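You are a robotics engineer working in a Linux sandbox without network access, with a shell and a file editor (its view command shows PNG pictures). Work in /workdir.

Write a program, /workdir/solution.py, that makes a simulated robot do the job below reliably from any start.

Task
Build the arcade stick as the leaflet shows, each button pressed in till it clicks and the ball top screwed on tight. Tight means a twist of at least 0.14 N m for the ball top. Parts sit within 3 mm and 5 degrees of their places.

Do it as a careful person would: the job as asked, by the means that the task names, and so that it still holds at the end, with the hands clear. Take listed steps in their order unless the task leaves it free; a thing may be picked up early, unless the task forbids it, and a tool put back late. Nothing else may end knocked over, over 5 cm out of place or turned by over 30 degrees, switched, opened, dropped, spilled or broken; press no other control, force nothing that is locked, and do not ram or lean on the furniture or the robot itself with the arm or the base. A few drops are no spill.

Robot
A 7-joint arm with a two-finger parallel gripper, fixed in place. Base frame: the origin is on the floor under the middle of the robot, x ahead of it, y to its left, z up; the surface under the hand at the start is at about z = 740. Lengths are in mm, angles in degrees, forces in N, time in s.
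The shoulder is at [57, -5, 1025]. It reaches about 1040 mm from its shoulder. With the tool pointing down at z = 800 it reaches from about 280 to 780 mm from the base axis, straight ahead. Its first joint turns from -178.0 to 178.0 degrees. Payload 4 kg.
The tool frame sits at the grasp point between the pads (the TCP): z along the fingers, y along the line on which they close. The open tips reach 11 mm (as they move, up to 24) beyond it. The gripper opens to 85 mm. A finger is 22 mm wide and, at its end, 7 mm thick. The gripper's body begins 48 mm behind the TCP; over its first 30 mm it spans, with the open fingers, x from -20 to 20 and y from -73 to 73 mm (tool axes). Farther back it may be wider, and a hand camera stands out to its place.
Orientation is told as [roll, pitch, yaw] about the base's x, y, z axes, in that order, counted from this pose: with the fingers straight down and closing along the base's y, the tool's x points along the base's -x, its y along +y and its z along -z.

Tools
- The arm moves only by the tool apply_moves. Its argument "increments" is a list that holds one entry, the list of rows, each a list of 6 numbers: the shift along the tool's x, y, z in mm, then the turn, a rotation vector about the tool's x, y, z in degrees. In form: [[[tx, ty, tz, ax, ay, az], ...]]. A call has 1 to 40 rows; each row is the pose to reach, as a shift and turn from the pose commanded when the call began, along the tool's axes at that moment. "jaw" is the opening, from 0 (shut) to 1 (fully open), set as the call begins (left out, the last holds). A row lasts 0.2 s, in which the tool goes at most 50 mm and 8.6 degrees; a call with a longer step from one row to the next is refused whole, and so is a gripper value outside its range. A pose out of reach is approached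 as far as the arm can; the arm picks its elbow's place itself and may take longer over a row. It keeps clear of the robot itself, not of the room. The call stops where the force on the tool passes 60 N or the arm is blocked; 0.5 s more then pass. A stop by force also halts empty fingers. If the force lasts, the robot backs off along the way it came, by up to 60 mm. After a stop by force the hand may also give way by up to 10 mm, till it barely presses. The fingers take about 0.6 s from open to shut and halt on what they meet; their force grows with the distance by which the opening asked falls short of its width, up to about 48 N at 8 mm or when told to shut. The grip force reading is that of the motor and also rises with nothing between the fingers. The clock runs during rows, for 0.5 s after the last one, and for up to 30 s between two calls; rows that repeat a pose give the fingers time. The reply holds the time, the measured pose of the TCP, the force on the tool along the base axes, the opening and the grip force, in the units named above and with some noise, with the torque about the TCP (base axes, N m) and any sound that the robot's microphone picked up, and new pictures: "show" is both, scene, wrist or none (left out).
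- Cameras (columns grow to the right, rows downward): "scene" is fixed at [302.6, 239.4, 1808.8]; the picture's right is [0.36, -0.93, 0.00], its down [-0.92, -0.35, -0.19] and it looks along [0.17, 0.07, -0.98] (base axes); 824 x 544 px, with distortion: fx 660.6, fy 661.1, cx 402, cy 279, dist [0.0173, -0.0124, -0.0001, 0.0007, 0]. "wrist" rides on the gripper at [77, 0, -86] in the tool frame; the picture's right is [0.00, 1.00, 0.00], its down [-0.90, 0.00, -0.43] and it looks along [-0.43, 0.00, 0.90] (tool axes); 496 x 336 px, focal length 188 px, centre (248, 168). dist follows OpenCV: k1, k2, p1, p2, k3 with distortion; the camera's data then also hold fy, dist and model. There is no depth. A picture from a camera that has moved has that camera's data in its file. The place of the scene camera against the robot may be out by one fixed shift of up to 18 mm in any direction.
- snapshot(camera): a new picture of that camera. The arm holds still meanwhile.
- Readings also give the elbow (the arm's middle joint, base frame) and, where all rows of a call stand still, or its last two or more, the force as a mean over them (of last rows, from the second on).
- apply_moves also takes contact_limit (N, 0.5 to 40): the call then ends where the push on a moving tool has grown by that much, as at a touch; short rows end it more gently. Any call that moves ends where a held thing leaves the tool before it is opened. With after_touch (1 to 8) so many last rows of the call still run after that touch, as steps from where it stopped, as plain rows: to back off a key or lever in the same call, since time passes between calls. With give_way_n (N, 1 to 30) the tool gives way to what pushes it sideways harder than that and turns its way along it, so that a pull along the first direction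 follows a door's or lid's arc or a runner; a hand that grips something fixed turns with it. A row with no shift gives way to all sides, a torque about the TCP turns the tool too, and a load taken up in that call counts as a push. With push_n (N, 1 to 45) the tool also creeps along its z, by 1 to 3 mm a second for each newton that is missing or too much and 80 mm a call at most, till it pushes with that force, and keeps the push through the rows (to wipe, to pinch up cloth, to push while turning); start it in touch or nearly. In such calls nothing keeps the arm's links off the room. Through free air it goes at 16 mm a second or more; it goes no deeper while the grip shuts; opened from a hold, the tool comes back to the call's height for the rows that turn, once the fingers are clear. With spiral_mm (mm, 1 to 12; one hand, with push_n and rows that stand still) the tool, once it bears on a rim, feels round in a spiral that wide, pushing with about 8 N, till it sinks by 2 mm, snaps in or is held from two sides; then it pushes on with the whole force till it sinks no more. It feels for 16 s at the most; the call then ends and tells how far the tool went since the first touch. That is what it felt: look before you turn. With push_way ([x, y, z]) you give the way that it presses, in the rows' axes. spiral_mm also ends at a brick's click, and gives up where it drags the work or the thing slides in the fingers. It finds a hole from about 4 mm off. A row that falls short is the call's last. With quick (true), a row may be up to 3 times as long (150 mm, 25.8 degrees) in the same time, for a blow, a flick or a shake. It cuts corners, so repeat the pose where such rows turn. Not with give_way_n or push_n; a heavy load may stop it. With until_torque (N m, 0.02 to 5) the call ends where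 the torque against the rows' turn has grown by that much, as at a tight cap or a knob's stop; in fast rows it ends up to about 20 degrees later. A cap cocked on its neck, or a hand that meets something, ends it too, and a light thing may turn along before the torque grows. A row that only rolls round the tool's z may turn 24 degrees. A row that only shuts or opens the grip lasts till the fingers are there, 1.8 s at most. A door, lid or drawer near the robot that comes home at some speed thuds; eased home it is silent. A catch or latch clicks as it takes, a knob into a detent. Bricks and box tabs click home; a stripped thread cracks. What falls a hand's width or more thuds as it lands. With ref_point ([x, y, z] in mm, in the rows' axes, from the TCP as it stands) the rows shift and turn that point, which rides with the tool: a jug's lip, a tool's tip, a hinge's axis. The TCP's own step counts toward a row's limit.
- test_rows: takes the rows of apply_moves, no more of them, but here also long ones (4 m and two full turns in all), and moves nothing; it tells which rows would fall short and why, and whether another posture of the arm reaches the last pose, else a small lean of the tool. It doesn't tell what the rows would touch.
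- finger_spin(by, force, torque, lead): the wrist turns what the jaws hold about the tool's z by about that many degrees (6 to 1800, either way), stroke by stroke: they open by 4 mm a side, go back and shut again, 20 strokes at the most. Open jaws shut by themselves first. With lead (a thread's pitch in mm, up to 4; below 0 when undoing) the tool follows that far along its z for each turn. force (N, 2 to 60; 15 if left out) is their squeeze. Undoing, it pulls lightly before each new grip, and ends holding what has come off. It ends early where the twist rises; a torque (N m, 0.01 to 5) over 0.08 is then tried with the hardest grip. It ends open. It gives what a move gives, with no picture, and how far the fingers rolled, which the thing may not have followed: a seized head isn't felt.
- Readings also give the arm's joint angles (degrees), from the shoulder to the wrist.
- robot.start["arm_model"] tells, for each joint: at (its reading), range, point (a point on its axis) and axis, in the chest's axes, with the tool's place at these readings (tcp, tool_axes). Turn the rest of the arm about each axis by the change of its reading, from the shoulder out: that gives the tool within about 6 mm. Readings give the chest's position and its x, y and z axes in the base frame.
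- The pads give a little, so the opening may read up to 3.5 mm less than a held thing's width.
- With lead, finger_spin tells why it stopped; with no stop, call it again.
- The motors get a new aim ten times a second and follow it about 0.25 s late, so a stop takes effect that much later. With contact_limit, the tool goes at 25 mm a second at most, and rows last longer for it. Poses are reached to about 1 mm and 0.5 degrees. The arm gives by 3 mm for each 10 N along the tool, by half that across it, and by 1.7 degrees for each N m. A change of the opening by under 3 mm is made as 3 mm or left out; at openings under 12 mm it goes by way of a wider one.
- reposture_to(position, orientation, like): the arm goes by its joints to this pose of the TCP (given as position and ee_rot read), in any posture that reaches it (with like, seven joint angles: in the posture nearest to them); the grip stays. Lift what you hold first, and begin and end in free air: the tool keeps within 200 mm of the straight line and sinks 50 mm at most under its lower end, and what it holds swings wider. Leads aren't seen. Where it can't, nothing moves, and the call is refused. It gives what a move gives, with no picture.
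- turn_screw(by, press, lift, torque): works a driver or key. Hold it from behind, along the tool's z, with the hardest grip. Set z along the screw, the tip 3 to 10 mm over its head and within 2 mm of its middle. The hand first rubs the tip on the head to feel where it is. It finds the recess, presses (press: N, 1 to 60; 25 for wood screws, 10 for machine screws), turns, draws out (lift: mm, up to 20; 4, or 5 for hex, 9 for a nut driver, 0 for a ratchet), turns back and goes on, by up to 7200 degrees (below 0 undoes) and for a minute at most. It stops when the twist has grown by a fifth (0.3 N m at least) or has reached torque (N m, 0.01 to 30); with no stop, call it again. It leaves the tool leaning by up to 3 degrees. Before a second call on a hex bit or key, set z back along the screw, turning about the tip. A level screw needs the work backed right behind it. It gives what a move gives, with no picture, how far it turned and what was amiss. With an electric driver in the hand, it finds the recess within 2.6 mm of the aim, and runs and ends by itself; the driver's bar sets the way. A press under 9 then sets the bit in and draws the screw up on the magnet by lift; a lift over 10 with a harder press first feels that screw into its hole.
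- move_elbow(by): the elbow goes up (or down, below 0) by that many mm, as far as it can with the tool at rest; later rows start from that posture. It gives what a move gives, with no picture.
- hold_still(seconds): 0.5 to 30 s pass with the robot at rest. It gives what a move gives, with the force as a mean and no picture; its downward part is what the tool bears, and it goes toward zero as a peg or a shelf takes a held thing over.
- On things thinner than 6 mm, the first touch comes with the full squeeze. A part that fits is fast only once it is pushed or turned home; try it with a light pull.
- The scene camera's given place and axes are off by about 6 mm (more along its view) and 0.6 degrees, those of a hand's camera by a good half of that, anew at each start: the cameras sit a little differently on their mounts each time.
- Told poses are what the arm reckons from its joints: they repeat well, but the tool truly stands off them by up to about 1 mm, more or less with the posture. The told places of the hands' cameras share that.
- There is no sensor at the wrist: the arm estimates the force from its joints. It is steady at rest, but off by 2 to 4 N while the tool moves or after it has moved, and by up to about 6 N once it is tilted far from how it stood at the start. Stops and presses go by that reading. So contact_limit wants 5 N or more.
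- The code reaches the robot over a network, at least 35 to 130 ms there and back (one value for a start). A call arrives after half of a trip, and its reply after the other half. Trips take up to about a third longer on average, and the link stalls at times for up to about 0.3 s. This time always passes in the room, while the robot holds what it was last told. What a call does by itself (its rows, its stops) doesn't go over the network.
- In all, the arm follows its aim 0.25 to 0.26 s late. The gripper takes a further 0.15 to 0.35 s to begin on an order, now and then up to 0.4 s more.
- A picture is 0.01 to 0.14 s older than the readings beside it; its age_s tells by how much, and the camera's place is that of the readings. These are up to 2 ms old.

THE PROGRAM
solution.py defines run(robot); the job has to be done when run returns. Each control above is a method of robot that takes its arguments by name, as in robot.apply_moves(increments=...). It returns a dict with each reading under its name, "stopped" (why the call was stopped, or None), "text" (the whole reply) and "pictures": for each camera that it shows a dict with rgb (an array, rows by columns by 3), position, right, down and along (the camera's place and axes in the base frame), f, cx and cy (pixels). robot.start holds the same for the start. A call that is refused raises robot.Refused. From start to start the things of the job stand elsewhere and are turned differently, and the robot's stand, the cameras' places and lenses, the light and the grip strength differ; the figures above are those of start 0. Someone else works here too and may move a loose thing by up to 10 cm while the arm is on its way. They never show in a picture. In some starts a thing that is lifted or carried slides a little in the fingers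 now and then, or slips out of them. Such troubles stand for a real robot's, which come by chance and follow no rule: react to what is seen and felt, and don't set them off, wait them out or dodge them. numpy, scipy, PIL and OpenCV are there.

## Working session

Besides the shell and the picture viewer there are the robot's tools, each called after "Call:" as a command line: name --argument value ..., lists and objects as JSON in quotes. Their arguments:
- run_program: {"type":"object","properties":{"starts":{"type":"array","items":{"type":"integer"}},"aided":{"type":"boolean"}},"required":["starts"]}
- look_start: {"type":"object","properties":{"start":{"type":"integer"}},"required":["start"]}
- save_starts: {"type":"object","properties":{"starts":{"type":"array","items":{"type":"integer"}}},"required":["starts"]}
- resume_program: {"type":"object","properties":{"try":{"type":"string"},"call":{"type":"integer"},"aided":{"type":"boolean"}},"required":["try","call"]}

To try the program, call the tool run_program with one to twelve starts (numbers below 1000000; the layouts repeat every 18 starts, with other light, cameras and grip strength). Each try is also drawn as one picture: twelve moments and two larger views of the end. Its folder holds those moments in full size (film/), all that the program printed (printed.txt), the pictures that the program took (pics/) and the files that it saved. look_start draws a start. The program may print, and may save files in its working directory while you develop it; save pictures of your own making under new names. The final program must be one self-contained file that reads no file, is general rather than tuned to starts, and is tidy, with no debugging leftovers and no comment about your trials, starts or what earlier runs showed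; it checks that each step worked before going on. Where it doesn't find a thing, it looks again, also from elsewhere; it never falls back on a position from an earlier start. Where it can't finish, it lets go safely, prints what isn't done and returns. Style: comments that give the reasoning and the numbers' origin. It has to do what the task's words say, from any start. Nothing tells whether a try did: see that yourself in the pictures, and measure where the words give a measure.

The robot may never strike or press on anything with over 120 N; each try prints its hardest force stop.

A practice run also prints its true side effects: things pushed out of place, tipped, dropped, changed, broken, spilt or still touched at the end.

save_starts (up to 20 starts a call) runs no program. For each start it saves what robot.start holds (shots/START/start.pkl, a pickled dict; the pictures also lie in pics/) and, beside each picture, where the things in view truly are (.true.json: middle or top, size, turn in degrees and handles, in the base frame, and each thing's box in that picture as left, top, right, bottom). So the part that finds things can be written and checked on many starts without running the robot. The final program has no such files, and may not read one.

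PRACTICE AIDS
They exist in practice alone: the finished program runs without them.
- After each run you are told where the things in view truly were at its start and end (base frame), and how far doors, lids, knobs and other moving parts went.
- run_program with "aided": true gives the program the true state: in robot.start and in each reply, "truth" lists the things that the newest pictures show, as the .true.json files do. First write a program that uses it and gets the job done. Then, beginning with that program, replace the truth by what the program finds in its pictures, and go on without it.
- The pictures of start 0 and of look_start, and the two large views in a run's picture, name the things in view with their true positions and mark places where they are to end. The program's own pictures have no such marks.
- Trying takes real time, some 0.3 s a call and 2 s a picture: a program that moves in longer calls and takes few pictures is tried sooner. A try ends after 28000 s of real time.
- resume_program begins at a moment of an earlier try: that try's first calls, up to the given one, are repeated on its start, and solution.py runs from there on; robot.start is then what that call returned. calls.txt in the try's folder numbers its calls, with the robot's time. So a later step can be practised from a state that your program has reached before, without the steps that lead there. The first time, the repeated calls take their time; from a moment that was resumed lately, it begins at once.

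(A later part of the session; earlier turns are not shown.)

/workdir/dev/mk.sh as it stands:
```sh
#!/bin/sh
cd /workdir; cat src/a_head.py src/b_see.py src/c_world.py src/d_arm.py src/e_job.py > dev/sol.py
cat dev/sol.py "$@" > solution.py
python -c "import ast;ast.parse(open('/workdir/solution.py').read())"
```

```bash
cd /workdir && cat src/a_head.py src/b_see.py
```

```text
"""Builds the arcade stick as its leaflet shows.

The case is found by its pattern of holes, and a few views of those holes calibrate the hand
camera. The leaflet gives the colour of each big button. Every part is then looked at from close
by, stood up or brought nearer if need be, gripped, lined up with its place by another picture,
put in and made fast. A step that fails is begun again from a fresh look.

Lengths are in mm, angles in degrees and forces in N. A pose is (position, rotation matrix) in the
base frame. Sizes of things were measured from pictures, grip widths and touches.
"""
from contextlib import suppress
from dataclasses import dataclass, field
from itertools import product

import cv2
import numpy as np
from scipy import ndimage
from scipy.optimize import least_squares, minimize
from scipy.spatial import ConvexHull
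from scipy.spatial.transform import Rotation

UP = np.array([0.0, 0.0, 1.0])
TABLE_GUESS = 740.0     # from the robot's description; the calibration refines it

# The case, in its own frame: origin in the middle of the panel, the stripe on the -y side.
CASE_HALF = np.array([150.0, 100.0])
CASE_HEIGHT = 52.0
# In the leaflet's order: the three small holes, the back row, the front row.
HOLES = np.array([(25, 72, 0), (63, 72, 0), (101, 72, 0),
                  (-12, 4, 0), (25, 18, 0), (63, 18, 0), (101, 12, 0),
                  (-12, -38, 0), (25, -24, 0), (63, -24, 0), (101, -30, 0)], float)
HOLE_RADII = np.array([11.7] * 3 + [14.6] * 8)
SHAFT = np.array([-92.0, -12.0, 0.0])
STUD_TOP = 36.0         # the threaded end of the shaft, over the panel
SLEEVE_TOP = 26.0       # the top of the sleeve on the shaft
FLANGE = 1.6            # the middle of the flange of a button that has clicked in
SEATED_TOP = 7.0        # the top of that button
BALL_SEAT = 44.0        # the middle of the ball over the panel once it is screwed home

# The wooden block on whose middle peg the washer lies; heights over the table.
BLOCK_HALF, BLOCK_HEIGHT, PEG_SEAT = np.array([90.0, 30.0]), 12.0, 21.0

# The leaflet is an A3 sheet on a stand. Sheet coordinates: u to the right from the middle of its
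# lower edge, v up the sheet.
SHEET_HALF, SHEET_LENGTH, SHEET_LEAN = 210.0, 297.0, 28.0
PLAN_MIDDLE, PLAN_SCALE = np.array([100.0, 44.5]), 0.343    # its picture "from above"
DARK_PRINTS = ([(49, 10), (152, 10), (152, 79), (49, 79)],
               [(-141, 88), (-43, 69), (-63, 13), (-159, 33)])

# Colours as (log red/green, log blue/green), less the same for the table top. That takes out
# both the brightness and the camera's colour cast.
TINTS = {'red': (1.05, 0.10), 'yellow': (0.10, -1.04), 'green': (-0.86, -0.44),
         'blue': (-0.68, 0.66)}
BEIGE = np.array([0.035, -0.095])       # the table top itself, against grey


@dataclass
class Shape:
    """A part as a stack of rings (radius, height), heights counted from where it is gripped."""
    rings: np.ndarray
    bite: float         # how far the fingertips reach past that place
    area: tuple         # the least and most that it shows from any side, in mm2, with slack
    tilts: tuple        # the tilts of its axis at which it rests

    @property
    def width(self):
        return 2 * self.rings[:, 0].max()

    @property
    def length(self):
        return np.ptp(self.rings[:, 1])

    @property
    def middle(self):
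        return self.rings[0, 1] + self.length / 2

    def points(self, axis, count):
        rims = self.rings[:, :1, None] * circle(count) + self.rings[:, 1:, None] * UP
        return rims.reshape(-1, 3) @ swing(UP, axis).T

    def rest(self, axis):
        """The height of the gripping place when the part rests with its axis this way."""
        slant = np.hypot(axis[0], axis[1])
        return (self.rings[:, 0] * slant - self.rings[:, 1] * axis[2]).max()


def button_shape(barrel, flange, plunger, area, tilts):
    rings = [(barrel, -19.1), (flange, -FLANGE), (flange, FLANGE), (plunger, SEATED_TOP - FLANGE)]
    return Shape(np.array(rings), 6, area, tilts)


LATITUDES = np.radians(np.linspace(-70.5, 90, 15))      # the ball has a flat round its thread
SHAPES = {colour: button_shape(14.1, 16.5, 12.0, (450, 1400), (0, 84, 180)) for colour in TINTS}
SHAPES.update(
    # The small button can also rest on the rims of its flange and plunger.
    white=button_shape(11.1, 13.5, 9.3, (330, 1000), (0, 84, 138, 180)),
    sleeve=Shape(np.array([(6.35, -20.0), (6.35, 6.0)]), 4, (80, 520), (0, 90)),
    washer=Shape(np.array([(18.2, -1.0), (18.2, 1.0)]), 4, (300, 1400), (0,)),
    ball=Shape(17.5 * np.c_[np.cos(LATITUDES), np.sin(LATITUDES)], 8, (450, 1400), (0, 54, 104)))
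BUTTONS = [*TINTS, 'white']
BLACK = ['sleeve', 'washer']
LOOKS = {kind: 'red' if kind == 'ball' else kind for kind in SHAPES}


class Unfinished(Exception):
    """The job can't go on."""


class Mishap(Exception):
    """This attempt went wrong; the step can be begun again."""


# ---------------------------------------------------------------------------- geometry

def turn(vector):
    return Rotation.from_rotvec(vector, degrees=True).as_matrix()


def turn_vector(matrix):
    return Rotation.from_matrix(matrix).as_rotvec(degrees=True)


def spin(angle):
    c, s = np.cos(np.radians(angle)), np.sin(np.radians(angle))
    return np.array([[c, -s, 0], [s, c, 0], [0, 0, 1.0]])


def norm(vector):
    return np.linalg.norm(vector, axis=-1)


def unit(vector):
    return vector / np.maximum(norm(vector), 1e-9)[..., None]


def angle_between(a, b):
    return np.degrees(np.arctan2(norm(np.cross(a, b)), np.dot(a, b)))


def heading(vector):
    return np.degrees(np.arctan2(vector[1], vector[0]))


def swing(a, b):
    """The shortest turn that takes direction a to direction b."""
    hinge = np.cross(a, b)
    if norm(hinge) < 1e-7:      # in line: any hinge across them will do
        hinge = np.cross(a, (0.6, 0.8, 0))
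    return turn(unit(hinge) * angle_between(a, b))


def apart(a, b):
    """Distance as seen from above."""
    return norm((a - b)[..., :2])


def circle(count):
    angles = np.linspace(0, 2 * np.pi, count, endpoint=False)
    return np.c_[np.cos(angles), np.sin(angles), np.zeros(count)]


def place(frame, points):
    """Points of a level frame (x, y, z, yaw) in the base frame."""
    return np.asarray(points, float) @ spin(frame[3]).T + frame[:3]


def local(frame, points):
    return (np.asarray(points, float) - frame[:3]) @ spin(frame[3])


def on_sheet(leaflet, uv):
    """Sheet coordinates in the base frame. The leaflet's own x points away from its reader."""
    u, v = np.moveaxis(np.asarray(uv, float), -1, 0)
    lean = np.radians(SHEET_LEAN)
    return place(leaflet, np.stack([v * np.sin(lean), -u, v * np.cos(lean)], -1))


# ---------------------------------------------------------------------------- seeing

FINGER_ROW = 185        # the fingers show in the hand picture from this row down


class View:
    """A picture with its camera. The mount is the camera's error: a shift and a turn."""

    def __init__(self, pictures, camera, mount=np.zeros(6)):
        picture = pictures[camera]
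        self.rgb = picture['rgb'].astype(np.float32)
        self.size = np.array(self.rgb.shape[1::-1])
        self.finger_row = FINGER_ROW if camera == 'wrist' else self.size[1]
        self.burnt = (self.rgb.min(-1) - 246) / 200     # above 0 where overexposed to plain white
        left, _, right = np.linalg.svd(np.array([picture[k] for k in ('right', 'down', 'along')]).T)
        self.told = np.array(picture['position'], float), left @ right
        self.focal = np.array([picture['f'], picture.get('fy', picture['f'])])
        self.centre = np.array([picture['cx'], picture['cy']]) - 0.5
        self.barrel = picture.get('dist', [0.0])[0]
        self.remount(mount)
        self.anchored = False       # whether its place has been set right by the edges of the holes
        log = np.log(cv2.GaussianBlur(self.rgb, (0, 0), 0.7) + 4)
        self.tone = np.dstack([log[..., 0] - log[..., 1], log[..., 2] - log[..., 1], log[..., 1]])

    def remount(self, mount):
        origin, axes = self.told
        self.origin, self.axes = origin + axes @ mount[:3], axes @ turn(mount[3:6])

    def pixel(self, points):
        q = (points - self.origin) @ self.axes
        n = q[..., :2] / np.maximum(q[..., 2:], 1e-3)
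        return n * (1 + self.barrel * np.minimum(norm(n), 1)[..., None] ** 2) * self.focal + self.centre

    def ray(self, pixels):
        n = (np.asarray(pixels, float) - self.centre) / self.focal
        n = n / (1 + self.barrel * norm(n)[..., None] ** 2)
        return unit(np.concatenate([n, np.ones_like(n[..., :1])], -1) @ self.axes.T)

    def on_plane(self, pixels, z):
        ray = self.ray(pixels)
        return self.origin + ray * (z - self.origin[2]) / np.minimum(ray[..., 2:], -1e-3)

    def shows(self, pixels):
        return ((pixels > 2) & (pixels < self.size - 3)).all(-1)

    def sample(self, image, points):
        """The image at a 2-D array of base-frame points; NaN outside the picture."""
        return cv2.remap(image, self.pixel(points).astype(np.float32), None, cv2.INTER_LINEAR,
                         borderValue=(np.nan,) * 3)

    def balance(self, tint):
        """Counts colour and brightness from those of the table top."""
        self.tone[..., :2] -= tint
        table = (abs(self.tone[..., :2]) < 0.03).all(-1) & (self.rgb[..., 1] > 70)
        self.tone[..., 2] -= np.median(self.tone[table, 2]) if table.sum() > 500 else np.log(170)
        return self


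def table_tint(views, case, likely, within):
    """The commonest colour on the table round the case, as this camera shows it, near a likely one."""
    spots = np.stack([radius * circle(200) for radius in range(190, 420, 8)])
    spots = place(case, spots - CASE_HEIGHT * UP)
    tone = np.concatenate([view.sample(view.tone, spots).reshape(-1, 3) for view in views])
    tone = tone[(tone[:, 2] > np.log(75)) & (tone[:, 2] < np.log(238))]     # lit, but not burnt out
    steps = np.arange(-within, within + 0.001, 0.005)
    counts = np.histogram2d(*(tone[:, :2] - likely).T, [steps, steps])[0]
    counts = ndimage.gaussian_filter(counts, 2, mode='constant')
    if counts.max() < 1:
        return likely
    return likely + steps[list(np.unravel_index(counts.argmax(), counts.shape))] + 0.0025


def finger_tint(view):
    """The colour of the open fingers' links, which are grey and too dark to be overexposed."""
    return np.median(view.tone[270:325, np.r_[70:140, 356:426], :2], (0, 1))


def likeness(view, look):
    """An image that is above 0 where the picture shows this kind of surface.

    Each bound lies about half-way to the colour next to it, so that 0 falls on the outline.
    """
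    a, b, light = np.moveaxis(view.tone, -1, 0)
    if look == 'blue':          # overexposed, it turns cyan
        b = np.where(view.rgb[..., 2] > 248, np.maximum(b, -a), b)
    if look == 'yellow':        # overexposed, it turns pale
        b = b * np.interp(view.rgb[..., 1], (215, 245), (1, 2))
    if look in TINTS:
        tint = np.array(TINTS[look]) / norm(TINTS[look]) ** 2
        along, across = a * tint[0] + b * tint[1], abs(a * tint[1] - b * tint[0])
        bounds = [along - 0.38, 0.5 * along - across, light + 2.3]
    elif look == 'white':       # (-0.04, 0.11): bluer than the table, less so than the panel
        # Its top is often too bright to keep that hue, but then it outshines what lies round it.
        lit = np.minimum(cv2.morphologyEx(light, cv2.MORPH_TOPHAT, np.ones((51, 51), np.uint8)), light)
        slack = np.clip(0.3 * (lit - 0.03), 0, 0.045)
        hue = np.min([b - 0.055, 0.165 - b, a + 0.085, 0.03 - a], 0) + slack
        return np.maximum(np.minimum(hue, light + 0.5), view.burnt)
    elif look == 'washer':      # black, but with a sheen that can be as light as the table
        black = np.minimum(-0.9 - light, 0.35 - np.hypot(a, b)) / 4
        return np.maximum(np.min([b - 0.04, 0.03 - a, a + 0.2, 0.35 - light], 0), black)
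    elif look == 'sleeve':      # black and narrow: judged against what lies round it
        round_it = cv2.morphologyEx(light, cv2.MORPH_CLOSE, np.ones((25, 25), np.uint8))
        # Its sheen can be as light as a shadow on the table, but it is bluer.
        darker_by = np.where(light < -0.45, np.interp(b, (0.03, 0.09), (0.6, 0.05)), 0.6)
        bounds = [round_it - light - darker_by, 0.3 - np.hypot(a, b), 4 * (b - a + 0.16)]
    elif look == 'wood':        # (0.09, -0.10)
        bounds = [a - b - 0.1, 0.4 - a + b, a - 0.03, light + 0.7]
    elif look == 'panel':       # (-0.10, 0.19)
        bounds = [b - a - 0.2, 0.5 - b + a, light + 0.8]
    else:                       # the table, shadows included
        bounds = [0.045 - abs(a), 0.055 - abs(b), light + 0.8, -view.burnt]
    return np.min(bounds, 0)


def patches(mask, least):
    """The pixels (column, row) of each connected patch of at least so many."""
    _, labels, stats, _ = cv2.connectedComponentsWithStats(mask.astype(np.uint8), connectivity=4)
    for label, (x, y, w, h, area) in enumerate(stats):
        if label and area >= least:
            yield np.argwhere(labels[y:y + h, x:x + w] == label)[:, ::-1] + (x, y)


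def halves(pixels):
    """The two halves of a patch that has a waist, as parts have that touch; else nothing."""
    along = pixels @ np.linalg.eigh(np.cov(pixels.T))[1][:, 1]
    widths, steps = np.histogram(along, 13)
    waist = 4 + widths[4:9].argmin()
    if widths[waist] > 0.8 * min(widths[:waist].max(), widths[waist:].max()):
        return []
    before = along < steps[waist:waist + 2].mean()
    return [pixels[before], pixels[~before]]


def ring_round(view, pixels):
    """The (rows, columns) of 24 pixels just outside a patch."""
    middle, ways = pixels.mean(0), circle(24)[:, :2]
    rim = cv2.convexHull(pixels.astype(np.int32))[:, 0] - middle
    ring = middle + ways * ((rim @ ways.T).max(0) + 3)[:, None]
    return tuple(np.clip(ring.round().astype(int), 0, view.size - 1).T[::-1])


def at_finger(view, pixels, opening):
    """Whether a patch may be, or touch, a finger. At the tips a mm is 1.39 pixels."""
    if opening is None:
        return False
    aside = abs(pixels[:, 0] - view.centre[0]) > 1.39 * (opening / 2 - 2)
    return (aside & (pixels[:, 1] >= FINGER_ROW)).any()


def find_case(view, z):
    """The rough frame of the case from its holes, empty or with buttons in them, or None."""
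    light = view.tone[..., 2]
    masks = [light < cv2.morphologyEx(light, cv2.MORPH_CLOSE, np.ones((45, 45), np.uint8)) - 0.75]
    masks[0] &= norm(view.tone[..., :2]) < 0.7
    masks += [likeness(view, colour) > 0.15 for colour in TINTS]
    spots = []
    for pixels in (p for mask in masks for p in patches(mask, 25) if len(p) < 2500):
        points = view.on_plane(pixels, z)[:, :2]
        least, most = 4 * np.sqrt(abs(np.linalg.eigvalsh(np.cov(points.T))))
        if least > 14 and most < 42:
            spots.append(points.mean(0) @ [1, 1j])
    # As complex numbers, two spots taken for two holes give the turn by one division.
< truncated lines 340-425 >
...s the case at this frame, if it shows the case."""
    seen = find_case(view, case[2])
    if seen is None or apart(seen[:3], case[:3]) > 40:
        return
    if len(empty) > 6:      # the holes' edges also tell the turn and the distance
        _, seen, misfit = calibrate([view], [seen], empty)
        view.anchored = misfit < 0.3
    view.origin, view.axes = place(case, local(seen, view.origin)), spin(case[3] - seen[3]) @ view.axes


def track_case(view, case, empty, spot, holding):
    """The frame of the case, refined by the marks near a spot on it; None if they don't fit."""
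    points, normals = panel_marks(empty)
    weights = 60 / (60 + apart(points, spot))
    guess = np.zeros(4)     # a shift, a turn about the spot, and how much blur widens the dark

    def frame(x):
        yaw = case[3] + x[2]
        return np.r_[place(case, spot) + (x[0], x[1], 0) - spin(yaw) @ spot, yaw]

    def marks(x):
        return place(frame(x), points + x[3] * normals)

    def misses(x):
        return ((view.pixel(marks(x)) - pixels) * across).sum(1)

    for span in (5, 3, 2):
        seen = over_fingers(view, view.pixel(marks(guess)), holding)
        pixels, across, good = find_edges(view, marks(guess), normals @ spin(frame(guess)[3]).T, span)
        good &= seen
        guess = least_squares(lambda x: np.r_[(misses(x) * weights)[good], x / (10, 10, 2, 1)], guess,
                              loss='cauchy', f_scale=0.1 * span).x
    fitting = good & (abs(misses(guess)) < 0.8)
    near = seen & (apart(points, spot) < 40)
    # The marks at the spot itself have to fit, not only the like ones beside it.
    if fitting[near].sum() < max(10, 0.55 * near.sum()) or fitting.sum() < 0.5 * seen.sum():
        return None
    return frame(guess)


def sheet_template():
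    """Sheet coordinates over the leaflet's lowest row of pictures, and 1 where that is dark."""
    grid = np.dstack(np.meshgrid(np.arange(-200, 201, 4.0), np.arange(2, 95, 4.0)))
    depth = [[max(cv2.pointPolygonTest(np.float32(shape), tuple(p), True) for shape in DARK_PRINTS)
              for p in row] for row in grid]
    return grid, np.clip(0.5 + np.float32(depth) / 4, 0, 1)


def find_leaflet(view, case, guess=None):
    """The leaflet's frame and how well it fits (up to 1), by its two dark pictures."""
    grid, dark = sheet_template()
    shade = cv2.GaussianBlur(-view.rgb.min(-1), (0, 0), 0.7)
    if guess is None:
        # It stands on the table behind the case, facing the robot more or less.
        best = -1
        strip = np.dstack(np.meshgrid(np.arange(-600, 601, 4.0), grid[:, 0, 1]))
        for yaw, behind in product(azimuth(case) + np.arange(-48, 49, 4), range(90, 500, 8)):
            frame = np.r_[place(np.r_[case[:3], yaw], (behind, 0, -CASE_HEIGHT)), yaw]
            seen = np.nan_to_num(view.sample(shade, on_sheet(frame, strip)), nan=-128)
            scores = cv2.matchTemplate(seen, dark, cv2.TM_CCOEFF_NORMED)[0]
            if scores.max() > best:
                best, guess = scores.max(), np.r_[on_sheet(frame, (4 * scores.argmax() - 400, 0)), yaw]

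    def misfit(x):
        seen = view.sample(shade, on_sheet(guess + (x[0], x[1], 0, x[2] / 3), grid))
        shown = np.isfinite(seen)
        return -np.corrcoef(seen[shown], dark[shown])[0, 1] if dark[shown].sum() > 300 else 1.0

    fit = minimize(misfit, np.zeros(3), method='Nelder-Mead',
                   options={'initial_simplex': np.r_[np.zeros((1, 3)), 8 * np.eye(3)], 'xatol': 0.1})
    return guess + (fit.x[0], fit.x[1], 0, fit.x[2] / 3), -fit.fun


def read_colours(view, leaflet):
    """The colours of the eight big buttons in the picture "from above"; None if unclear."""
    dots = on_sheet(leaflet, PLAN_MIDDLE + PLAN_SCALE * HOLES[3:, None, :2] + 2 * circle(8)[:, :2])
    scores = [np.median(view.sample(likeness(view, colour), dots), 1) for colour in TINTS]
    colours = [list(TINTS)[i] for i in np.argmax(scores, 0)]
    clear = np.max(scores, 0).min() > -0.1 and all(colours.count(colour) == 2 for colour in TINTS)
    return colours if clear else None


@dataclass(eq=False)
class Part:
    """A loose part. Its place is that of the spot where it is gripped."""
    look: str
    at: np.ndarray
    floor: float                    # the height of what it rests on
    outlines: list                  # (camera place, rays along its outline) for each view
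    kind: str = None                # known once its shape has been fitted
    axis: np.ndarray = field(default_factory=UP.copy)
    propped: bool = False           # whether it may lean on something or sit in a hole
    on_peg: bool = False
    in_the_open: bool = True        # whether it was seen with its ground all round it
    puzzling: bool = False          # whether a close look has left its shape in doubt

    @property
    def shape(self):
        return SHAPES[self.kind or self.look]

    @property
    def on_head(self):
        return self.kind in BUTTONS and self.axis[2] < -0.5

    def askew(self, axes):
        """Whether a hand turned this way closes other than across its axis."""
        return self.kind != 'ball' and abs(self.axis @ axes[:, 1]) > 0.25

    def handle(self, axes):
        """Where along its axis a hand turned this way takes it, and its least width there."""
        if self.askew(axes):    # it swings in the fingers, to lie across them or end to end
            return self.shape.middle, min(self.shape.length, self.shape.width)
        if self.on_head:        # by the end of the barrel
            return -14.0, 2 * self.shape.rings[0, 0]
        return 0.0, self.shape.width

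    def span(self, axes):
        """How much room it takes between the fingers of a hand turned this way."""
        return max(np.ptp(self.shape.points(self.axis, 12) @ axes[:, 1]), self.shape.width)

    @property
    def flat(self):
        return self.at[2] - self.floor < 4 and not self.on_peg

    @property
    def seen_from(self):
        return norm(self.outlines[-1][0] - self.at)

    @property
    def from_afar(self):
        return self.seen_from > 500


def trace(view, image, pixels):
    """Rays along the outline of a patch, to a quarter of a pixel."""
    low, high = np.maximum(pixels.min(0) - 3, 0), pixels.max(0) + 4
    piece = image[low[1]:high[1], low[0]:high[0]].astype(np.float32)
    own = np.zeros(piece.shape, bool)
    own[tuple((pixels - low).T[::-1])] = True
    piece = np.where(own, abs(piece), -abs(piece))
    fine = np.argwhere(cv2.resize(piece, None, fx=4, fy=4) > 0)[:, ::-1]
    return view.ray(low + (cv2.convexHull(fine.astype(np.int32))[:, 0] - 1.5) / 4)


def outline_misses(part, shape, at, axis, widening):
    """How far the shape's outline passes the seen ones: a row of 32 directions for each view."""
    points = shape.points(axis, 36) + at
    if axis[2] > 0.5:       # what has sunk into a hole doesn't show
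        points += np.maximum(part.floor - points[:, 2:], 0) * axis / axis[2]
    found = []
    for origin, rays in part.outlines:
        frame = swing(UP, unit(rays.mean(0)))
        reach = [(q[:, :2] / q[:, 2:] @ circle(32)[:, :2].T).max(0)
                 for q in ((points - origin) @ frame, rays @ frame)]
        found.append((reach[0] - reach[1]) * norm(at - origin) + widening)
    return np.array(found)


def fit_outlines(part, shape, pose, start):
    """Fits pose(x), a place and an axis, to the outlines. Returns the misfit in mm and those."""
    def misses(x):      # the last number is the blur's widening, which has to stay small
        return np.r_[outline_misses(part, shape, *pose(x), x[-1]).ravel(), 3 * x[-1]]

    fit = least_squares(misses, [*start, 0], loss='soft_l1', f_scale=0.4, max_nfev=25)
    return np.sqrt(2 * fit.cost / len(fit.fun)), *pose(fit.x)


def fit_part(part, kinds):
    """Sets the part's kind, place and axis to those that explain its outlines best.

    Returns the misfit in mm and by how much the next best explanation is worse.
    """
    fits = []
    for kind in sorted(k for k in kinds if LOOKS[k] == part.look):
        shape = SHAPES[kind]
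        for tilt in shape.tilts[:1] if kind == 'ball' else shape.tilts:
            def resting(x):
                axis = spin(x[2]) @ turn((0, tilt, 0)) @ UP
                return np.array([x[0], x[1], part.floor + shape.rest(axis)]), axis

            ways = range(0, 360, 90) if tilt % 180 else [0]
            misfit, at, axis = min((fit_outlines(part, shape, resting, [*part.at[:2], way])
                                    for way in ways), key=lambda f: f[0])
            # Parts mostly stand; lying ones have one more freedom, which flatters them.
            fits.append((misfit + 0.1 * (0 < tilt < 180), kind, at, axis))
    if part.propped and len(part.outlines) > 1 and min(fit[0] for fit in fits) > 0.5:
        for index, (_, kind, at, axis) in enumerate(fits):
            free = fit_outlines(part, SHAPES[kind], lambda x: (x[:3], turn(4 * x[3:6]) @ axis),
                                [*at, 0, 0, 0])
            fits[index] = min(fits[index], (free[0] + 0.15, kind, *free[1:]), key=lambda f: f[0])
    fits.sort(key=lambda f: f[0])
    misfit, part.kind, part.at, part.axis = fits[0]
    rivals = [fit[0] for fit in fits if fit[1] != part.kind or angle_between(fit[3], part.axis) > 25]
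    return misfit, min(rivals, default=np.inf) - misfit


def button_edges(shape, eye):
    """Points on those edges of an upright button that show from the eye, and the edges' directions."""
    (barrel, foot), (flange, under), (_, over), (plunger, top) = shape.rings
    drums = (barrel, foot, under), (flange, under, over), (plunger, over, top)
    side = unit(np.cross(UP, eye))
    points, ways = [], []
    for radius, low, high in drums:
        points += [radius * circle(36) + height * UP for height in (low, high)]
        points += [sign * radius * side + np.arange(low + 1, high, 2)[:, None] * UP for sign in (-1, 1)]
        ways += [np.cross(UP, circle(36))] * 2 + [np.tile(UP, (len(points[-1]), 1))] * 2
    points, ways = np.concatenate(points), np.concatenate(ways)
    sight = points[:, None] + np.arange(1, 35)[:, None] * unit(eye)
    hidden = np.any([(apart(sight, 0) < radius - 0.1) & (low < sight[..., 2]) & (sight[..., 2] < high)
                     for radius, low, high in drums], (0, 2))
    return points[~hidden], ways[~hidden]


def fit_edges(part, views):
    """Sets a resting button's place and axis to those at which its edges best match the pictures'.

    The shaded side of a white button is coloured like the table, so its outline can mislead.
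    """
    shape = part.shape
    middle = part.at + shape.middle * part.axis
    shifts = np.dstack([*np.mgrid[-5:6, -5:6], np.zeros((11, 11))]).reshape(-1, 3)
    slopes = [np.dstack(np.gradient(cv2.GaussianBlur(np.log(view.rgb[..., 2] + 20), (0, 0), 0.5))[::-1])
              for view in views]
    best = -np.inf
    for tilt in shape.tilts:
        for way in range(0, 360, 10) if tilt % 180 else [0]:
            axes = spin(way) @ turn((0, tilt, 0))
            at = np.r_[(middle - shape.middle * axes[:, 2])[:2], part.floor + shape.rest(axes[:, 2])]
            scores = 0
            for view, slope in zip(views, slopes):
                points, ways = (v @ axes.T for v in button_edges(shape, (view.origin - at) @ axes))
                step = view.pixel(at + points + ways) - view.pixel(at + points)
                seen = np.nan_to_num(view.sample(slope, at + points + shifts[:, None]))
                # Brightness should change across an edge and not along it; by 10 % a pixel is plenty.
                across, along = (np.tanh(abs((seen * unit(v)).sum(-1)) / 0.1)
                                 for v in (step[:, ::-1] * (1, -1), step))
                scores = scores + (across - along) @ norm(step) / np.sqrt(norm(step).sum())
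            if scores.max() > best:
                best, part.at, part.axis = scores.max(), at + shifts[scores.argmax()], axes[:, 2]


def place_by_cap(view, part):
    """Where a standing button is, by the sides and far edge of its flange: its barrel may not show."""
    cap = view.on_plane(view.pixel(view.origin + 100 * part.outlines[-1][1]), part.at[2] + 1)
    away = unit((part.at - view.origin) * (1, 1, 0))
    side = np.cross(UP, away)
    radius = np.ptp(cap @ side) / 2
    return ((cap @ side).max() - radius) * side + ((cap @ away).max() - radius) * away + part.at[2] * UP


def spoilt_view(part):
    """The number of a view whose outline glare or something behind has spoilt, or None."""
    errors = outline_misses(part, part.shape, part.at, part.axis, 0).std(1)
    return errors.argmax() if errors.max() > max(0.7, 1.8 * errors.min()) else None


def find_thread(view, ball):
    """The direction from the ball's middle to its threaded hole and how clearly it shows."""
    red = cv2.GaussianBlur(view.rgb[..., 0], (0, 0), 0.8)
    size = norm(view.pixel(ball + 6 * view.axes[:, 0]) - view.pixel(ball))     # the hole is 6 mm wide
    disc = cv2.getStructuringElement(cv2.MORPH_ELLIPSE, (2 * int(size) + 1,) * 2)
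    darkness = 1 - red / cv2.morphologyEx(red, cv2.MORPH_CLOSE, disc)
    facing = unit(view.origin - ball)
    slants = np.radians(np.arange(0, 72, 2))[:, None, None]
    ways = (np.sin(slants) * circle(120) + np.cos(slants) * UP) @ swing(UP, facing).T
    seen = np.nan_to_num(view.sample(darkness, ball + 16.5 * ways))
    weights = np.maximum(seen - 0.6 * seen.max(), 0) * np.sin(slants[..., 0] + 0.02)
    way = unit((ways * weights[..., None]).sum((0, 1)))
    return way, seen.max()


def shows_button(view, case, hole, kind):
    """Whether a picture shows this colour right over the hole and not round it."""
    flange = SHAPES[kind].width / 2
    rings = [HOLES[hole] + 3 * UP + radius * circle(24) for radius in (0.7 * flange, flange + 3.5)]
    (inside, outside), (_, burnt) = (view.sample(image, place(case, rings)) > 0
                                     for image in (likeness(view, kind), view.burnt))
    return inside.mean() > 0.8 and (outside & ~burnt).mean() < 0.4


def shaft_shade(view, case):
    """How light the shaft is against the panel round it, in a slanting view."""
    foot = place(case, SHAFT)
    side = unit(np.cross(foot - view.origin, UP))
    across = np.arange(-3.5, 3.6, 0.5)[:, None] * side      # clear of what may stand behind it
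    shaft = view.sample(view.rgb[..., 2], foot + np.array([across + z * UP for z in range(14, 24)]))
    rings = [SHAFT + radius * circle(48) for radius in (24, 44)]
    return np.median(shaft) / np.nanmedian(view.sample(view.rgb[..., 2], place(case, rings)))


def washer_share(view, case):
    """How much of the place of the washer's rim looks unlike the panel beside it, even in glare."""
    rings = [SHAFT + 2 * UP + radius * circle(48) for radius in (15, 22)]
    rim, panel = view.sample(view.tone, place(case, rings))
    a, b, light = (rim - panel).T
    return ((abs(light) > 0.12) | (a - b > 0.04)).mean()
```

```bash
cd /workdir && sh dev/mk.sh && awk 'length>105' solution.py && cp solution.py dev/clean_v4.py && cat src/c_world.py src/d_arm.py
```

```text
# ---------------------------------------------------------------------------- the table

def box_distance(points, half):
    """Distance to a box that has its top at the origin and goes down without end."""
    beyond = np.concatenate([abs(points[..., :2]) - half, points[..., 2:]], -1)
    return norm(np.maximum(beyond, 0)) + np.minimum(beyond.max(-1), 0)


class World:
    """What has been seen on the table so far."""
    CELLS = np.dstack([*np.mgrid[-900:1100:10, -1000:1000:10], np.zeros((200, 200))])

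    def __init__(self, case):
        self.case = case
        self.table = case[2] - CASE_HEIGHT
        self.leaflet = None
        self.block = None
        self.parts = []
        self.filled = {}        # hole -> kind of the button in it
        self.wanted = set(SHAPES)       # the kinds of part that are still loose
        self.dropped = set(TINTS)       # the looks that are also sought on the panel
        self.votes = np.zeros(self.CELLS.shape[:2])     # above 0 where mostly seen as table top
        self.top = np.float32(case[:2] + 200 * circle(8)[:, :2])        # the outline of the top
        self.fence = None       # the sides (normal, offset) of the top and the robot's own place

    @property
    def empty(self):
        return [hole for hole in range(len(HOLES)) if hole not in self.filled]

    def holes_with(self, kind):
        return [HOLES[hole] for hole in self.filled if self.filled[hole] == kind]

    def inside(self, point):
        """How far a point lies inside the table top, as far as that has been seen."""
        return cv2.pointPolygonTest(self.top, tuple(point[:2].tolist()), True)

    def floor(self, point):
        """The height of the panel or the table under a point."""
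        return self.case[2] if (abs(local(self.case, point)[:2]) < CASE_HALF).all() else self.table

    def expect(self, kind, at, dropped=False):
        """Lists a part that has left the fingers here; any sighting of it will replace that."""
        if dropped:
            self.dropped.add(LOOKS[kind])
        self.parts.append(Part(LOOKS[kind], at, self.floor(at), [(at + 2000 * UP, None)], kind))

    def seek(self, kinds):
        """From now on only parts of these kinds are loose; any other sighting is glare or shadow."""
        self.wanted = set(kinds)
        self.parts = [part for part in self.parts if part.look in map(LOOKS.get, kinds)]

    def forget(self, spot, within):
        self.parts = [part for part in self.parts if apart(part.at, spot) > within]

    def no_table_at(self, spot):
        self.votes[apart(self.CELLS, spot) < 60] = -np.inf

    def take(self, part):
        """Strikes off a gripped part, with any sightings on the panel that were never confirmed."""
        self.forget(part.at, 18)
        self.parts = [other for other in self.parts if other.floor < self.case[2] - 10
                      or other.kind is not None and not other.from_afar]

    def leaflet_distance(self, points):
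        if self.leaflet is None:
            return np.full(points.shape[:-1], np.inf)
        x, y, z = np.moveaxis(local(self.leaflet, points), -1, 0)
        c, s = np.cos(np.radians(SHEET_LEAN)), np.sin(np.radians(SHEET_LEAN))
        # The stand is about 200 deep; 5 mm are kept for its ledge and the error of the fit.
        return np.max([z * s - x * c, abs(y) - SHEET_HALF, z - SHEET_LENGTH * c, x - 200], 0) - 5

    def clearance(self, points, ignoring=()):
        """The least distance from the points to anything that stands on the table, or to it."""
        gaps = [points[:, 2] - self.table, self.leaflet_distance(points),
                box_distance(local(self.case, points), CASE_HALF)]
        if self.fence is not None:      # the furniture round the table is up to 200 mm higher
            beyond = (points[:, :2] @ self.fence[:, :2].T + self.fence[:, 2]).max(1)
            gaps.append(np.maximum(35 - beyond, points[:, 2] - self.table - 200))
        posts = [(*place(self.case, SHAFT + STUD_TOP * UP), 7)]
        posts += [(*place(self.case, HOLES[hole] + (height + FLANGE) * UP), radius)
                  for hole, kind in self.filled.items() for radius, height in SHAPES[kind].rings[2:]]
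        posts += [(*part.at[:2], part.at[2] + part.shape.rest(-part.axis),
                   part.shape.width / 2 + 2 + 8 * norm(part.axis[:2]))
                  for part in self.parts if part not in ignoring]
        if self.block is not None:
            gaps.append(box_distance(local(self.block, points), BLOCK_HALF))
            pegs = (-60, 13, 5), (60, 13, 5), (0, 13, 5), (0, PEG_SEAT - BLOCK_HEIGHT, 11)
            posts += [(*place(self.block, (x, 0, height)), radius) for x, height, radius in pegs]
        posts = np.array(posts)
        low = points[points[:, 2] < posts[:, 2].max() + 40, None]
        if len(low):
            beside, above = apart(low, posts[:, :3]) - posts[:, 3], low[..., 2] - posts[:, 2]
            past_rim = (beside > 0) & (above > 0)
            gaps.append(np.where(past_rim, np.hypot(beside, above), np.maximum(beside, above)))
        return min(gap.min() for gap in gaps)

    def hides(self, eye, spot):
        """Whether the case would cover some of a part at this spot."""
        gaps = box_distance(local(self.case, np.linspace(spot, eye, 30)), CASE_HALF)
        return gaps.min() < min(gaps[0] - 2, 15)

    def loose(self, view, look):
        """The likeness of a look, less the fixed things with which a loose part might merge."""
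        image = likeness(view, look)
        button = (SHAPES[look].points(UP, 24) + 2 * UP).clip((-99, -99, 0)) * 1.08
        fixed = [place(self.case, hole + button) for hole in self.holes_with(look)]
        if look in BLACK:
            foot = SHAFT + 7.5 * circle(24)
            fixed.append(place(self.case, np.r_[foot, foot + STUD_TOP * UP]))
        if look == 'washer' and look in self.dropped:       # its sheen is nearly as blue as the panel
            seen = view.on_plane(np.indices(view.size).T, self.case[2])
            on_panel = (abs(local(self.case, seen)[..., :2]) < CASE_HALF + 2).all(-1)
            image[on_panel] = np.minimum(image, -likeness(view, 'panel'))[on_panel]
        if look == 'white' and self.leaflet is not None:
            for u in np.arange(-SHEET_HALF, SHEET_HALF, 30):        # its foot, piece by piece
                fixed.append(on_sheet(self.leaflet, list(product((u, u + 30), (-3, 50)))))
        for points in fixed:
            if ((points - view.origin) @ view.axes[:, 2]).min() > 20:
                outline = cv2.convexHull(view.pixel(points).round().astype(np.int32))
                cv2.fillConvexPoly(image, outline, -0.05)
        return image

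    def dazzled(self, view, part):
        """Whether the ground round a white part is so overexposed that its outline is lost."""
        if part.look != 'white':
            return False
        ground = part.at + np.array([radius * circle(24) for radius in (24, 30)])
        burnt, white = (view.sample(image, ground) for image in (view.burnt, self.loose(view, 'white')))
        return (burnt > -0.03).mean() > 0.15 or (white > 0).mean() > 0.5

    def footing(self, view, look, middle, share):
        """What a patch would rest on: the height of that, and how much of it shows round the patch.

        None if it can't be a loose part. The shares are those of each ground round the patch.
        """
        on_panel = local(self.case, view.on_plane(middle, self.case[2] + SHAPES[look].length / 4))
        if (abs(on_panel[:2]) < CASE_HALF).all():
            fixed = [*HOLES, SHAFT] if look in BLACK else self.holes_with(look)
            if look not in self.dropped or any(apart(spot, on_panel) < 13 for spot in fixed):
                return None
            return self.case[2], share['panel'] + share['table'] + (look in TINTS)
        if look == 'washer' and look not in self.dropped and share['wood'] > 0.3:
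            return self.table + PEG_SEAT, 1
        if look == 'washer' and self.block is not None:
            on_block = local(self.block, view.on_plane(middle, self.table + PEG_SEAT - 4))[:2]
            if (abs(on_block) < BLOCK_HALF).all():
                beside_peg = look in self.dropped and norm(on_block) > 15
                return self.table + (BLOCK_HEIGHT if beside_peg else PEG_SEAT), 1
        return self.table, share['table'] + min(share['wood'], 0.25) + 0.3 * (look in TINTS)

    def sightings(self, view, opening):
        """The loose parts in a picture. The opening is None for the scene camera."""
        grounds = {look: likeness(view, look) > 0 for look in ('table', 'wood', 'panel')}
        grounds['table'] |= view.burnt > -0.05
        for look in sorted(set(map(LOOKS.get, self.wanted))):
            image, shape = self.loose(view, look), SHAPES[look]
            mask = ndimage.binary_opening(image > 0, np.ones((3, 3)))
            waiting = list(patches(mask, 15))
            while waiting:
                pixels = waiting.pop()
                whole = view.shows(pixels).all() and not at_finger(view, pixels, opening)
                if len(pixels) > 8000 or not whole:
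                    continue
                middle, ring = pixels.mean(0), ring_round(view, pixels)
                share = {ground: where[ring].mean() for ground, where in grounds.items()}
                floor, ground = self.footing(view, look, middle, share) or (self.table, 0)
                on_peg = floor == self.table + PEG_SEAT
                core = (middle + 0.3 * (pixels - middle)).round().astype(int)
                hollow = on_peg or mask[core[:, 1], core[:, 0]].mean() < 0.5
                # The middle of a standing part's outline is about half its height up.
                at = view.on_plane(middle, floor + shape.length / 2)
                scale = norm(at - view.origin) / view.focal[0]
                area = len(pixels) * scale ** 2 * (view.ray(middle) @ view.axes[:, 2]) ** 3
                if look in BUTTONS and 1 < area / shape.area[1] < 2:
                    waiting += halves(pixels)
                if look == 'sleeve':        # shadows and seams are thinner and less black
                    stout = 4 * np.sqrt(abs(np.linalg.eigvalsh(np.cov(pixels.T))[0])) * scale
                    if stout < 10 or np.percentile(view.tone[pixels[:, 1], pixels[:, 0], 2], 20) > -1.0:
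                        continue
                if (ground > 0.45 and shape.area[0] < area < shape.area[1]
                        and (look in TINTS or hollow == (look == 'washer'))
                        and 190 < apart(at, SHOULDER) < 980 and apart(at, self.case[:3]) < 700
                        and self.leaflet_distance(np.linspace(view.origin, at, 60)).min() > -5):
                    at[2] = floor + shape.rest(UP)
                    yield Part(look, at, floor, [(view.origin, trace(view, image, pixels))],
                               propped=floor > self.table or share['wood'] > 0.1, on_peg=on_peg,
                               in_the_open=ground > 0.8)

    def note_furniture(self, view, bare):
        """Updates the outline of the table top and the place of the block."""
        cells = self.CELLS + self.table * UP
        seen = view.sample(bare, cells)
        steep = apart(cells, view.origin) < 2.2 * (view.origin[2] - self.table)
        other = (seen < 0) & (view.sample(view.burnt, cells) < -0.05)
        # From the scene camera the arm may merely hide the top, so there other things count less.
        self.votes += steep * ((seen > 0) - (1.5 if view.finger_row == FINGER_ROW else 0.4) * other)
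        # Light spots on the floor are small, or don't reach as far as the case.
        pieces = [self.CELLS[p[:, 1], p[:, 0]]
                  for p in patches(ndimage.binary_opening(self.votes > 0, np.ones((5, 5))), 150)]
        pieces = [piece for piece in pieces if apart(piece, self.case[:3]).min() < 260]
        if pieces:
            self.top = cv2.convexHull(np.float32(np.concatenate(pieces)[:, :2]))
            around = np.r_[self.top[:, 0], (SHOULDER + 300 * circle(12))[:, :2]]
            self.fence = ConvexHull(around).equations
        for pixels in patches(likeness(view, 'wood') > 0, 400):
            top = view.on_plane(pixels, self.table + BLOCK_HEIGHT)
            middle, sides, yaw = cv2.minAreaRect(np.float32(top[:, :2]))
            if (abs(np.sort(sides)[::-1] - 2 * BLOCK_HALF - 3) < 15).all():     # its walls add a little
                self.block = np.array([*middle, top[0, 2], yaw + 90 * (sides[1] > sides[0])])

    def note(self, view, opening=None):
        """Adds what a picture shows, and returns the parts that it shows."""
        bare = likeness(view, 'table')
        bare[view.finger_row:] = np.maximum(bare[view.finger_row:], 0)      # the fingers are no evidence
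        self.note_furniture(view, bare)
        seen = list(self.sightings(view, opening))
        for part in seen:
            # The scene camera's places are out by up to 30 mm.
            known = [old for old in self.parts if apart(old.at, part.at)
                     < (35 if old.look == part.look and (old.from_afar or part.from_afar) else 22)]
            # Of two sightings of one part, the nearer one is kept.
            if not any(old.look == part.look and old.seen_from < part.seen_from for old in known):
                self.parts = [old for old in self.parts if old not in known] + [part]
        if opening is not None:     # a part is gone if a near view shows bare table all round its place
            self.parts = [part for part in self.parts if apart(part.at, view.origin) > 200 or not (
                view.sample(bare, part.at + np.array([5 * circle(8), 12 * circle(8)])) > 0).all()]
        return seen

    def room(self, spots, part):
        """How much room a hand would have round the part at these spots on the table."""
        others = np.array([p.at for p in self.parts if p is not part] + [place(self.case, SHAFT)])
        gaps = [apart(spots[:, None], others).min(1) - 18, self.leaflet_distance(spots) - 35,
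                box_distance(local(self.case, spots + CASE_HEIGHT * UP), CASE_HALF) - 20]
        if self.block is not None:
            gaps.append(box_distance(local(self.block, spots), BLOCK_HALF))
        return np.minimum(np.min(gaps, 0), 90)

    def clear_spots(self, part):
        """Places for setting a part down, well inside the table and the arm's reach, best first."""
        bare = 10 * ndimage.distance_transform_edt(self.votes > 0)      # how far round it is table
        fit = (abs(apart(self.CELLS, SHOULDER) - 530) < 120) & (bare > 25)
        fit[fit] = [self.inside(cell) > 65 for cell in self.CELLS[fit]]
        cells = self.CELLS[fit] + self.table * UP
        score = np.minimum(self.room(cells, part), bare[fit] + 10) - 0.06 * apart(cells, part.at) \
            - 0.1 * abs(apart(cells, SHOULDER) - 530)
        return cells[np.argsort(-score)][:300:60]

    def ways_out(self, part):
        """Directions in which a short shift would bring a part into the open, best first."""
        ends = np.r_[part.at[:2], self.table] + 30 * circle(12)
        score = np.minimum(self.room(ends, part), [self.inside(end) for end in ends]) \
            - 0.5 * np.maximum(apart(ends, SHOULDER) - 780, 0)      # farther out the hand must lean
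        return circle(12)[np.argsort(-score)][:5]


# ---------------------------------------------------------------------------- the arm

# Link lengths from robot.start["arm_model"]; the shoulder lies on the first joint's axis.
SHOULDER = np.array([60.0, 0.0, 1025.0])
UPPER_ARM, FOREARM, HAND = 420.8, 314.3, 309.5
POINTING_DOWN = np.diag([-1.0, 1.0, -1.0])
FULL_OPENING = 85.0
HALF_FINGER = 11.0
CAMERA = np.array([77.0, 0.0, -86.0])       # in the tool frame


def azimuth(point):
    return heading(point[:2] - SHOULDER[:2])


def tool_axes(point, twist=0.0, lean=0.0):
    """Fingers down, the camera outward turned by the twist, the tips leaning toward the camera."""
    return spin(azimuth(point) + 180 + twist) @ POINTING_DOWN @ turn((0, lean, 0))


def fingertip(opening):
    """How far the tips reach past the TCP: they swing on links 57.5 mm long."""
    return np.sqrt(57.5 ** 2 - (opening / 2 - 5.5) ** 2) - 32.1


def tips_on(point, twist, lean):
    """The pose in which the shut fingers touch a point. Leaning, they do so with their lower edge."""
    axes = tool_axes(point, twist, lean)
    return point - axes @ (-np.clip(lean, -9, 9), 0, fingertip(0)), axes


def hand_points(opening):
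    """Points that fill out the hand, in the tool frame."""
    half, tip = opening / 2, fingertip(opening)
    boxes = [((-11, 11), (half, half + 7), (tip - 16, tip), 8),             # a fingertip
             ((-11, 11), (half, half + 12), (tip - 36, tip - 24), 8),
             ((-20, 20), (half, half + 14), (tip - 50, tip - 40), 14),      # its links
             ((-13, 13), (half + 14, half + 32), (tip - 58, tip - 46), 14),
             ((-20, 20), (0, min(half + 45, 73)), (-78, -50), 15),          # the body
             ((-58, 40), (0, 30), (-125, -75), 20),
             ((62, 102), (0, 16), (-118, -80), 16),                         # the camera
             ((-46, 70), (0, 47), (-200, -140), 30),                        # the wrist
             ((-46, 46), (0, 46), (-330, -230), 46)]
    points = np.array([p for *sides, step in boxes for p in product(
        *(np.linspace(a, b, int(np.ceil((b - a) / step)) + 1) for a, b in sides))])
    return np.r_[points, points * (1, -1, 1)]


def strain(pose):
    """How awkward a pose is with the elbow up: 0 at best, infinite where it can't be held."""
    at, axes = pose
    wrist = at - HAND * axes[:, 2] - SHOULDER
    reach = norm(wrist)
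    if not 262 < reach < 726:       # the elbow's stop, and 9 mm short of a straight arm
        return np.inf
    corner = np.arccos((reach ** 2 + FOREARM ** 2 - UPPER_ARM ** 2) / (2 * reach * FOREARM))
    slope, outward = np.arccos(wrist[2] / reach) + corner, unit(wrist * (1, 1, 0))
    forearm, below = (np.sin(a) * outward + np.cos(a) * UP for a in (slope, slope + np.pi / 2))
    bend = angle_between(forearm, axes[:, 2])
    roll = angle_between(np.cross(axes[:, 2], forearm), axes[:, 1])
    # Joint 6 ends at 117 degrees and joint 7 at 175. The hand has to stay bent down from the
    # forearm: passing through a straight wrist makes joints 5 and 7 whirl.
    if not 22 < bend < 112 or roll > 145 or below @ axes[:, 2] < 0.2:
        return np.inf
    return (roll / 110) ** 2 + (max(reach - 705, 0) / 12) ** 2


def posture(pose):
    """A pose as six numbers between which the arm can move without winding up its wrist."""
    at, axes = pose
    turned = spin(-azimuth(at) - 180) @ axes @ POINTING_DOWN
    lean = swing(UP, turned[:, 2])
    return np.r_[at, heading((lean.T @ turned)[:, 0]), turn_vector(lean)[:2]]


def route(start, goal, stride):
    """Poses along the straight line to the goal, each within one row of the one before."""
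    first, last = posture(start), posture(goal)
    count = max(1, int(np.ceil(norm(goal[0] - start[0]) / stride)))
    while True:
        poses = [(x[:3], spin(azimuth(x) + 180) @ turn((*x[4:], 0)) @ spin(x[3]) @ POINTING_DOWN)
                 for x in np.linspace(first, last, count + 1)]
        widest = max(norm(turn_vector(a[1].T @ b[1])) for a, b in zip(poses, poses[1:]))
        if widest < 8.3:            # a row may turn by 8.6 degrees
            return poses[1:]
        count = max(count + 1, int(count * widest / 8.3))


class Arm:
    """The robot's calls, in terms of poses in the base frame."""

    def __init__(self, robot):
        self.robot = robot
        self.grip = None        # the opening at which the fingers hold a part
        self.clicked = False
        self.take(robot.start)

    @property
    def pose(self):
        return self.aim, self.axes

    @property
    def flipped(self):
        """Whether the wrist has gone over to its other way of holding a pose."""
        return self.reply['joint angles'][5] < 0 or abs(self.reply['joint angles'][4]) > 130

    def take(self, reply, aim=None):
        self.reply = reply
        self.at = np.array(reply['position'], float)
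        # Rows count from the pose last commanded, about which the readings scatter by 0.3 mm.
        self.aim = self.at if aim is None or norm(self.at - aim) > 2 else aim + (self.at - aim) / 5
        self.axes = Rotation.from_euler('xyz', reply['ee_rot'], degrees=True).as_matrix() @ POINTING_DOWN
        self.opening = reply['gripper_width']
        self.clicked |= any(word in str(reply.get('heard')) for word in ('snap', 'click'))
        if self.grip is not None and self.opening < self.grip - 7:
            self.grip = None
            raise Mishap('the part slipped out of the fingers')
        return reply

    def follow(self, poses, opening=None, show=None, in_free_air=False, **options):
        """Runs through the poses. Returns whether a touch, where one was asked for, ended it."""
        if opening is not None:
            options['jaw'] = float(min(opening / FULL_OPENING, 1))
        while poses:
            # Leaning swings the elbow out sideways, so it is put back up every 30 degrees.
            if in_free_air and abs(self.reply['joint angles'][2]) > 25:
                self.take(self.robot.move_elbow(by=250), self.aim)
            catching_up = route(self.pose, poses[0], 45)[:-1]
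            if len(catching_up) > 2:
                raise Mishap('the arm fell short of a pose')
            poses = catching_up + poses
            # Twenty rows turn by less than half a circle, so their rotation vectors stay in line.
            leans = [angle_between(axes[:, 2], self.axes[:, 2]) for _, axes in poses[:20]]
            count = next((i for i, lean in enumerate(leans) if lean > 35), 20)
            batch, poses = poses[:count], poses[count:]
            rows = [np.r_[(at - self.aim) @ self.axes, turn_vector(self.axes.T @ axes)]
                    for at, axes in batch]
            if show and not poses:
                options['show'] = show
            reply = self.robot.apply_moves(increments=[np.array(rows).tolist()], **options)
            self.take(reply, None if reply['stopped'] or 'push_n' in options else batch[-1][0])
            if reply['stopped']:
                if 'contact_limit' in options or 'push_n' in options:
                    return True
                raise Mishap(f'the arm was stopped: {reply["stopped"]}')
        return False

    def go(self, pose, stride=35, **options):
        return self.follow(route(self.pose, pose, stride), **options)

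    def rise(self, by):
        self.go((self.aim + by * UP, self.axes), 20)

    def stay(self, rows, **options):
        return self.follow([self.pose] * rows, **options)

    def feel(self, pose, limit=7):
        """Goes slowly toward a pose; returns whether it met something on the way."""
        return self.go(pose, 3, contact_limit=limit)

    def push(self, force, **options):
        self.stay(4, push_n=force, push_way=(-UP @ self.axes).tolist(), **options)

    def open(self, opening):
        self.grip = None
        self.stay(4, opening=opening)

    def reposture(self, point):
        """Brings the elbow up and the wrist to the middle of its range, as strain() assumes."""
        angle = float(azimuth(point))
        self.take(self.robot.reposture_to(position=point.tolist(), orientation=[0, 0, angle - 180],
                                          like=[angle, 30, 0, 80, 0, 70, 0]))
```

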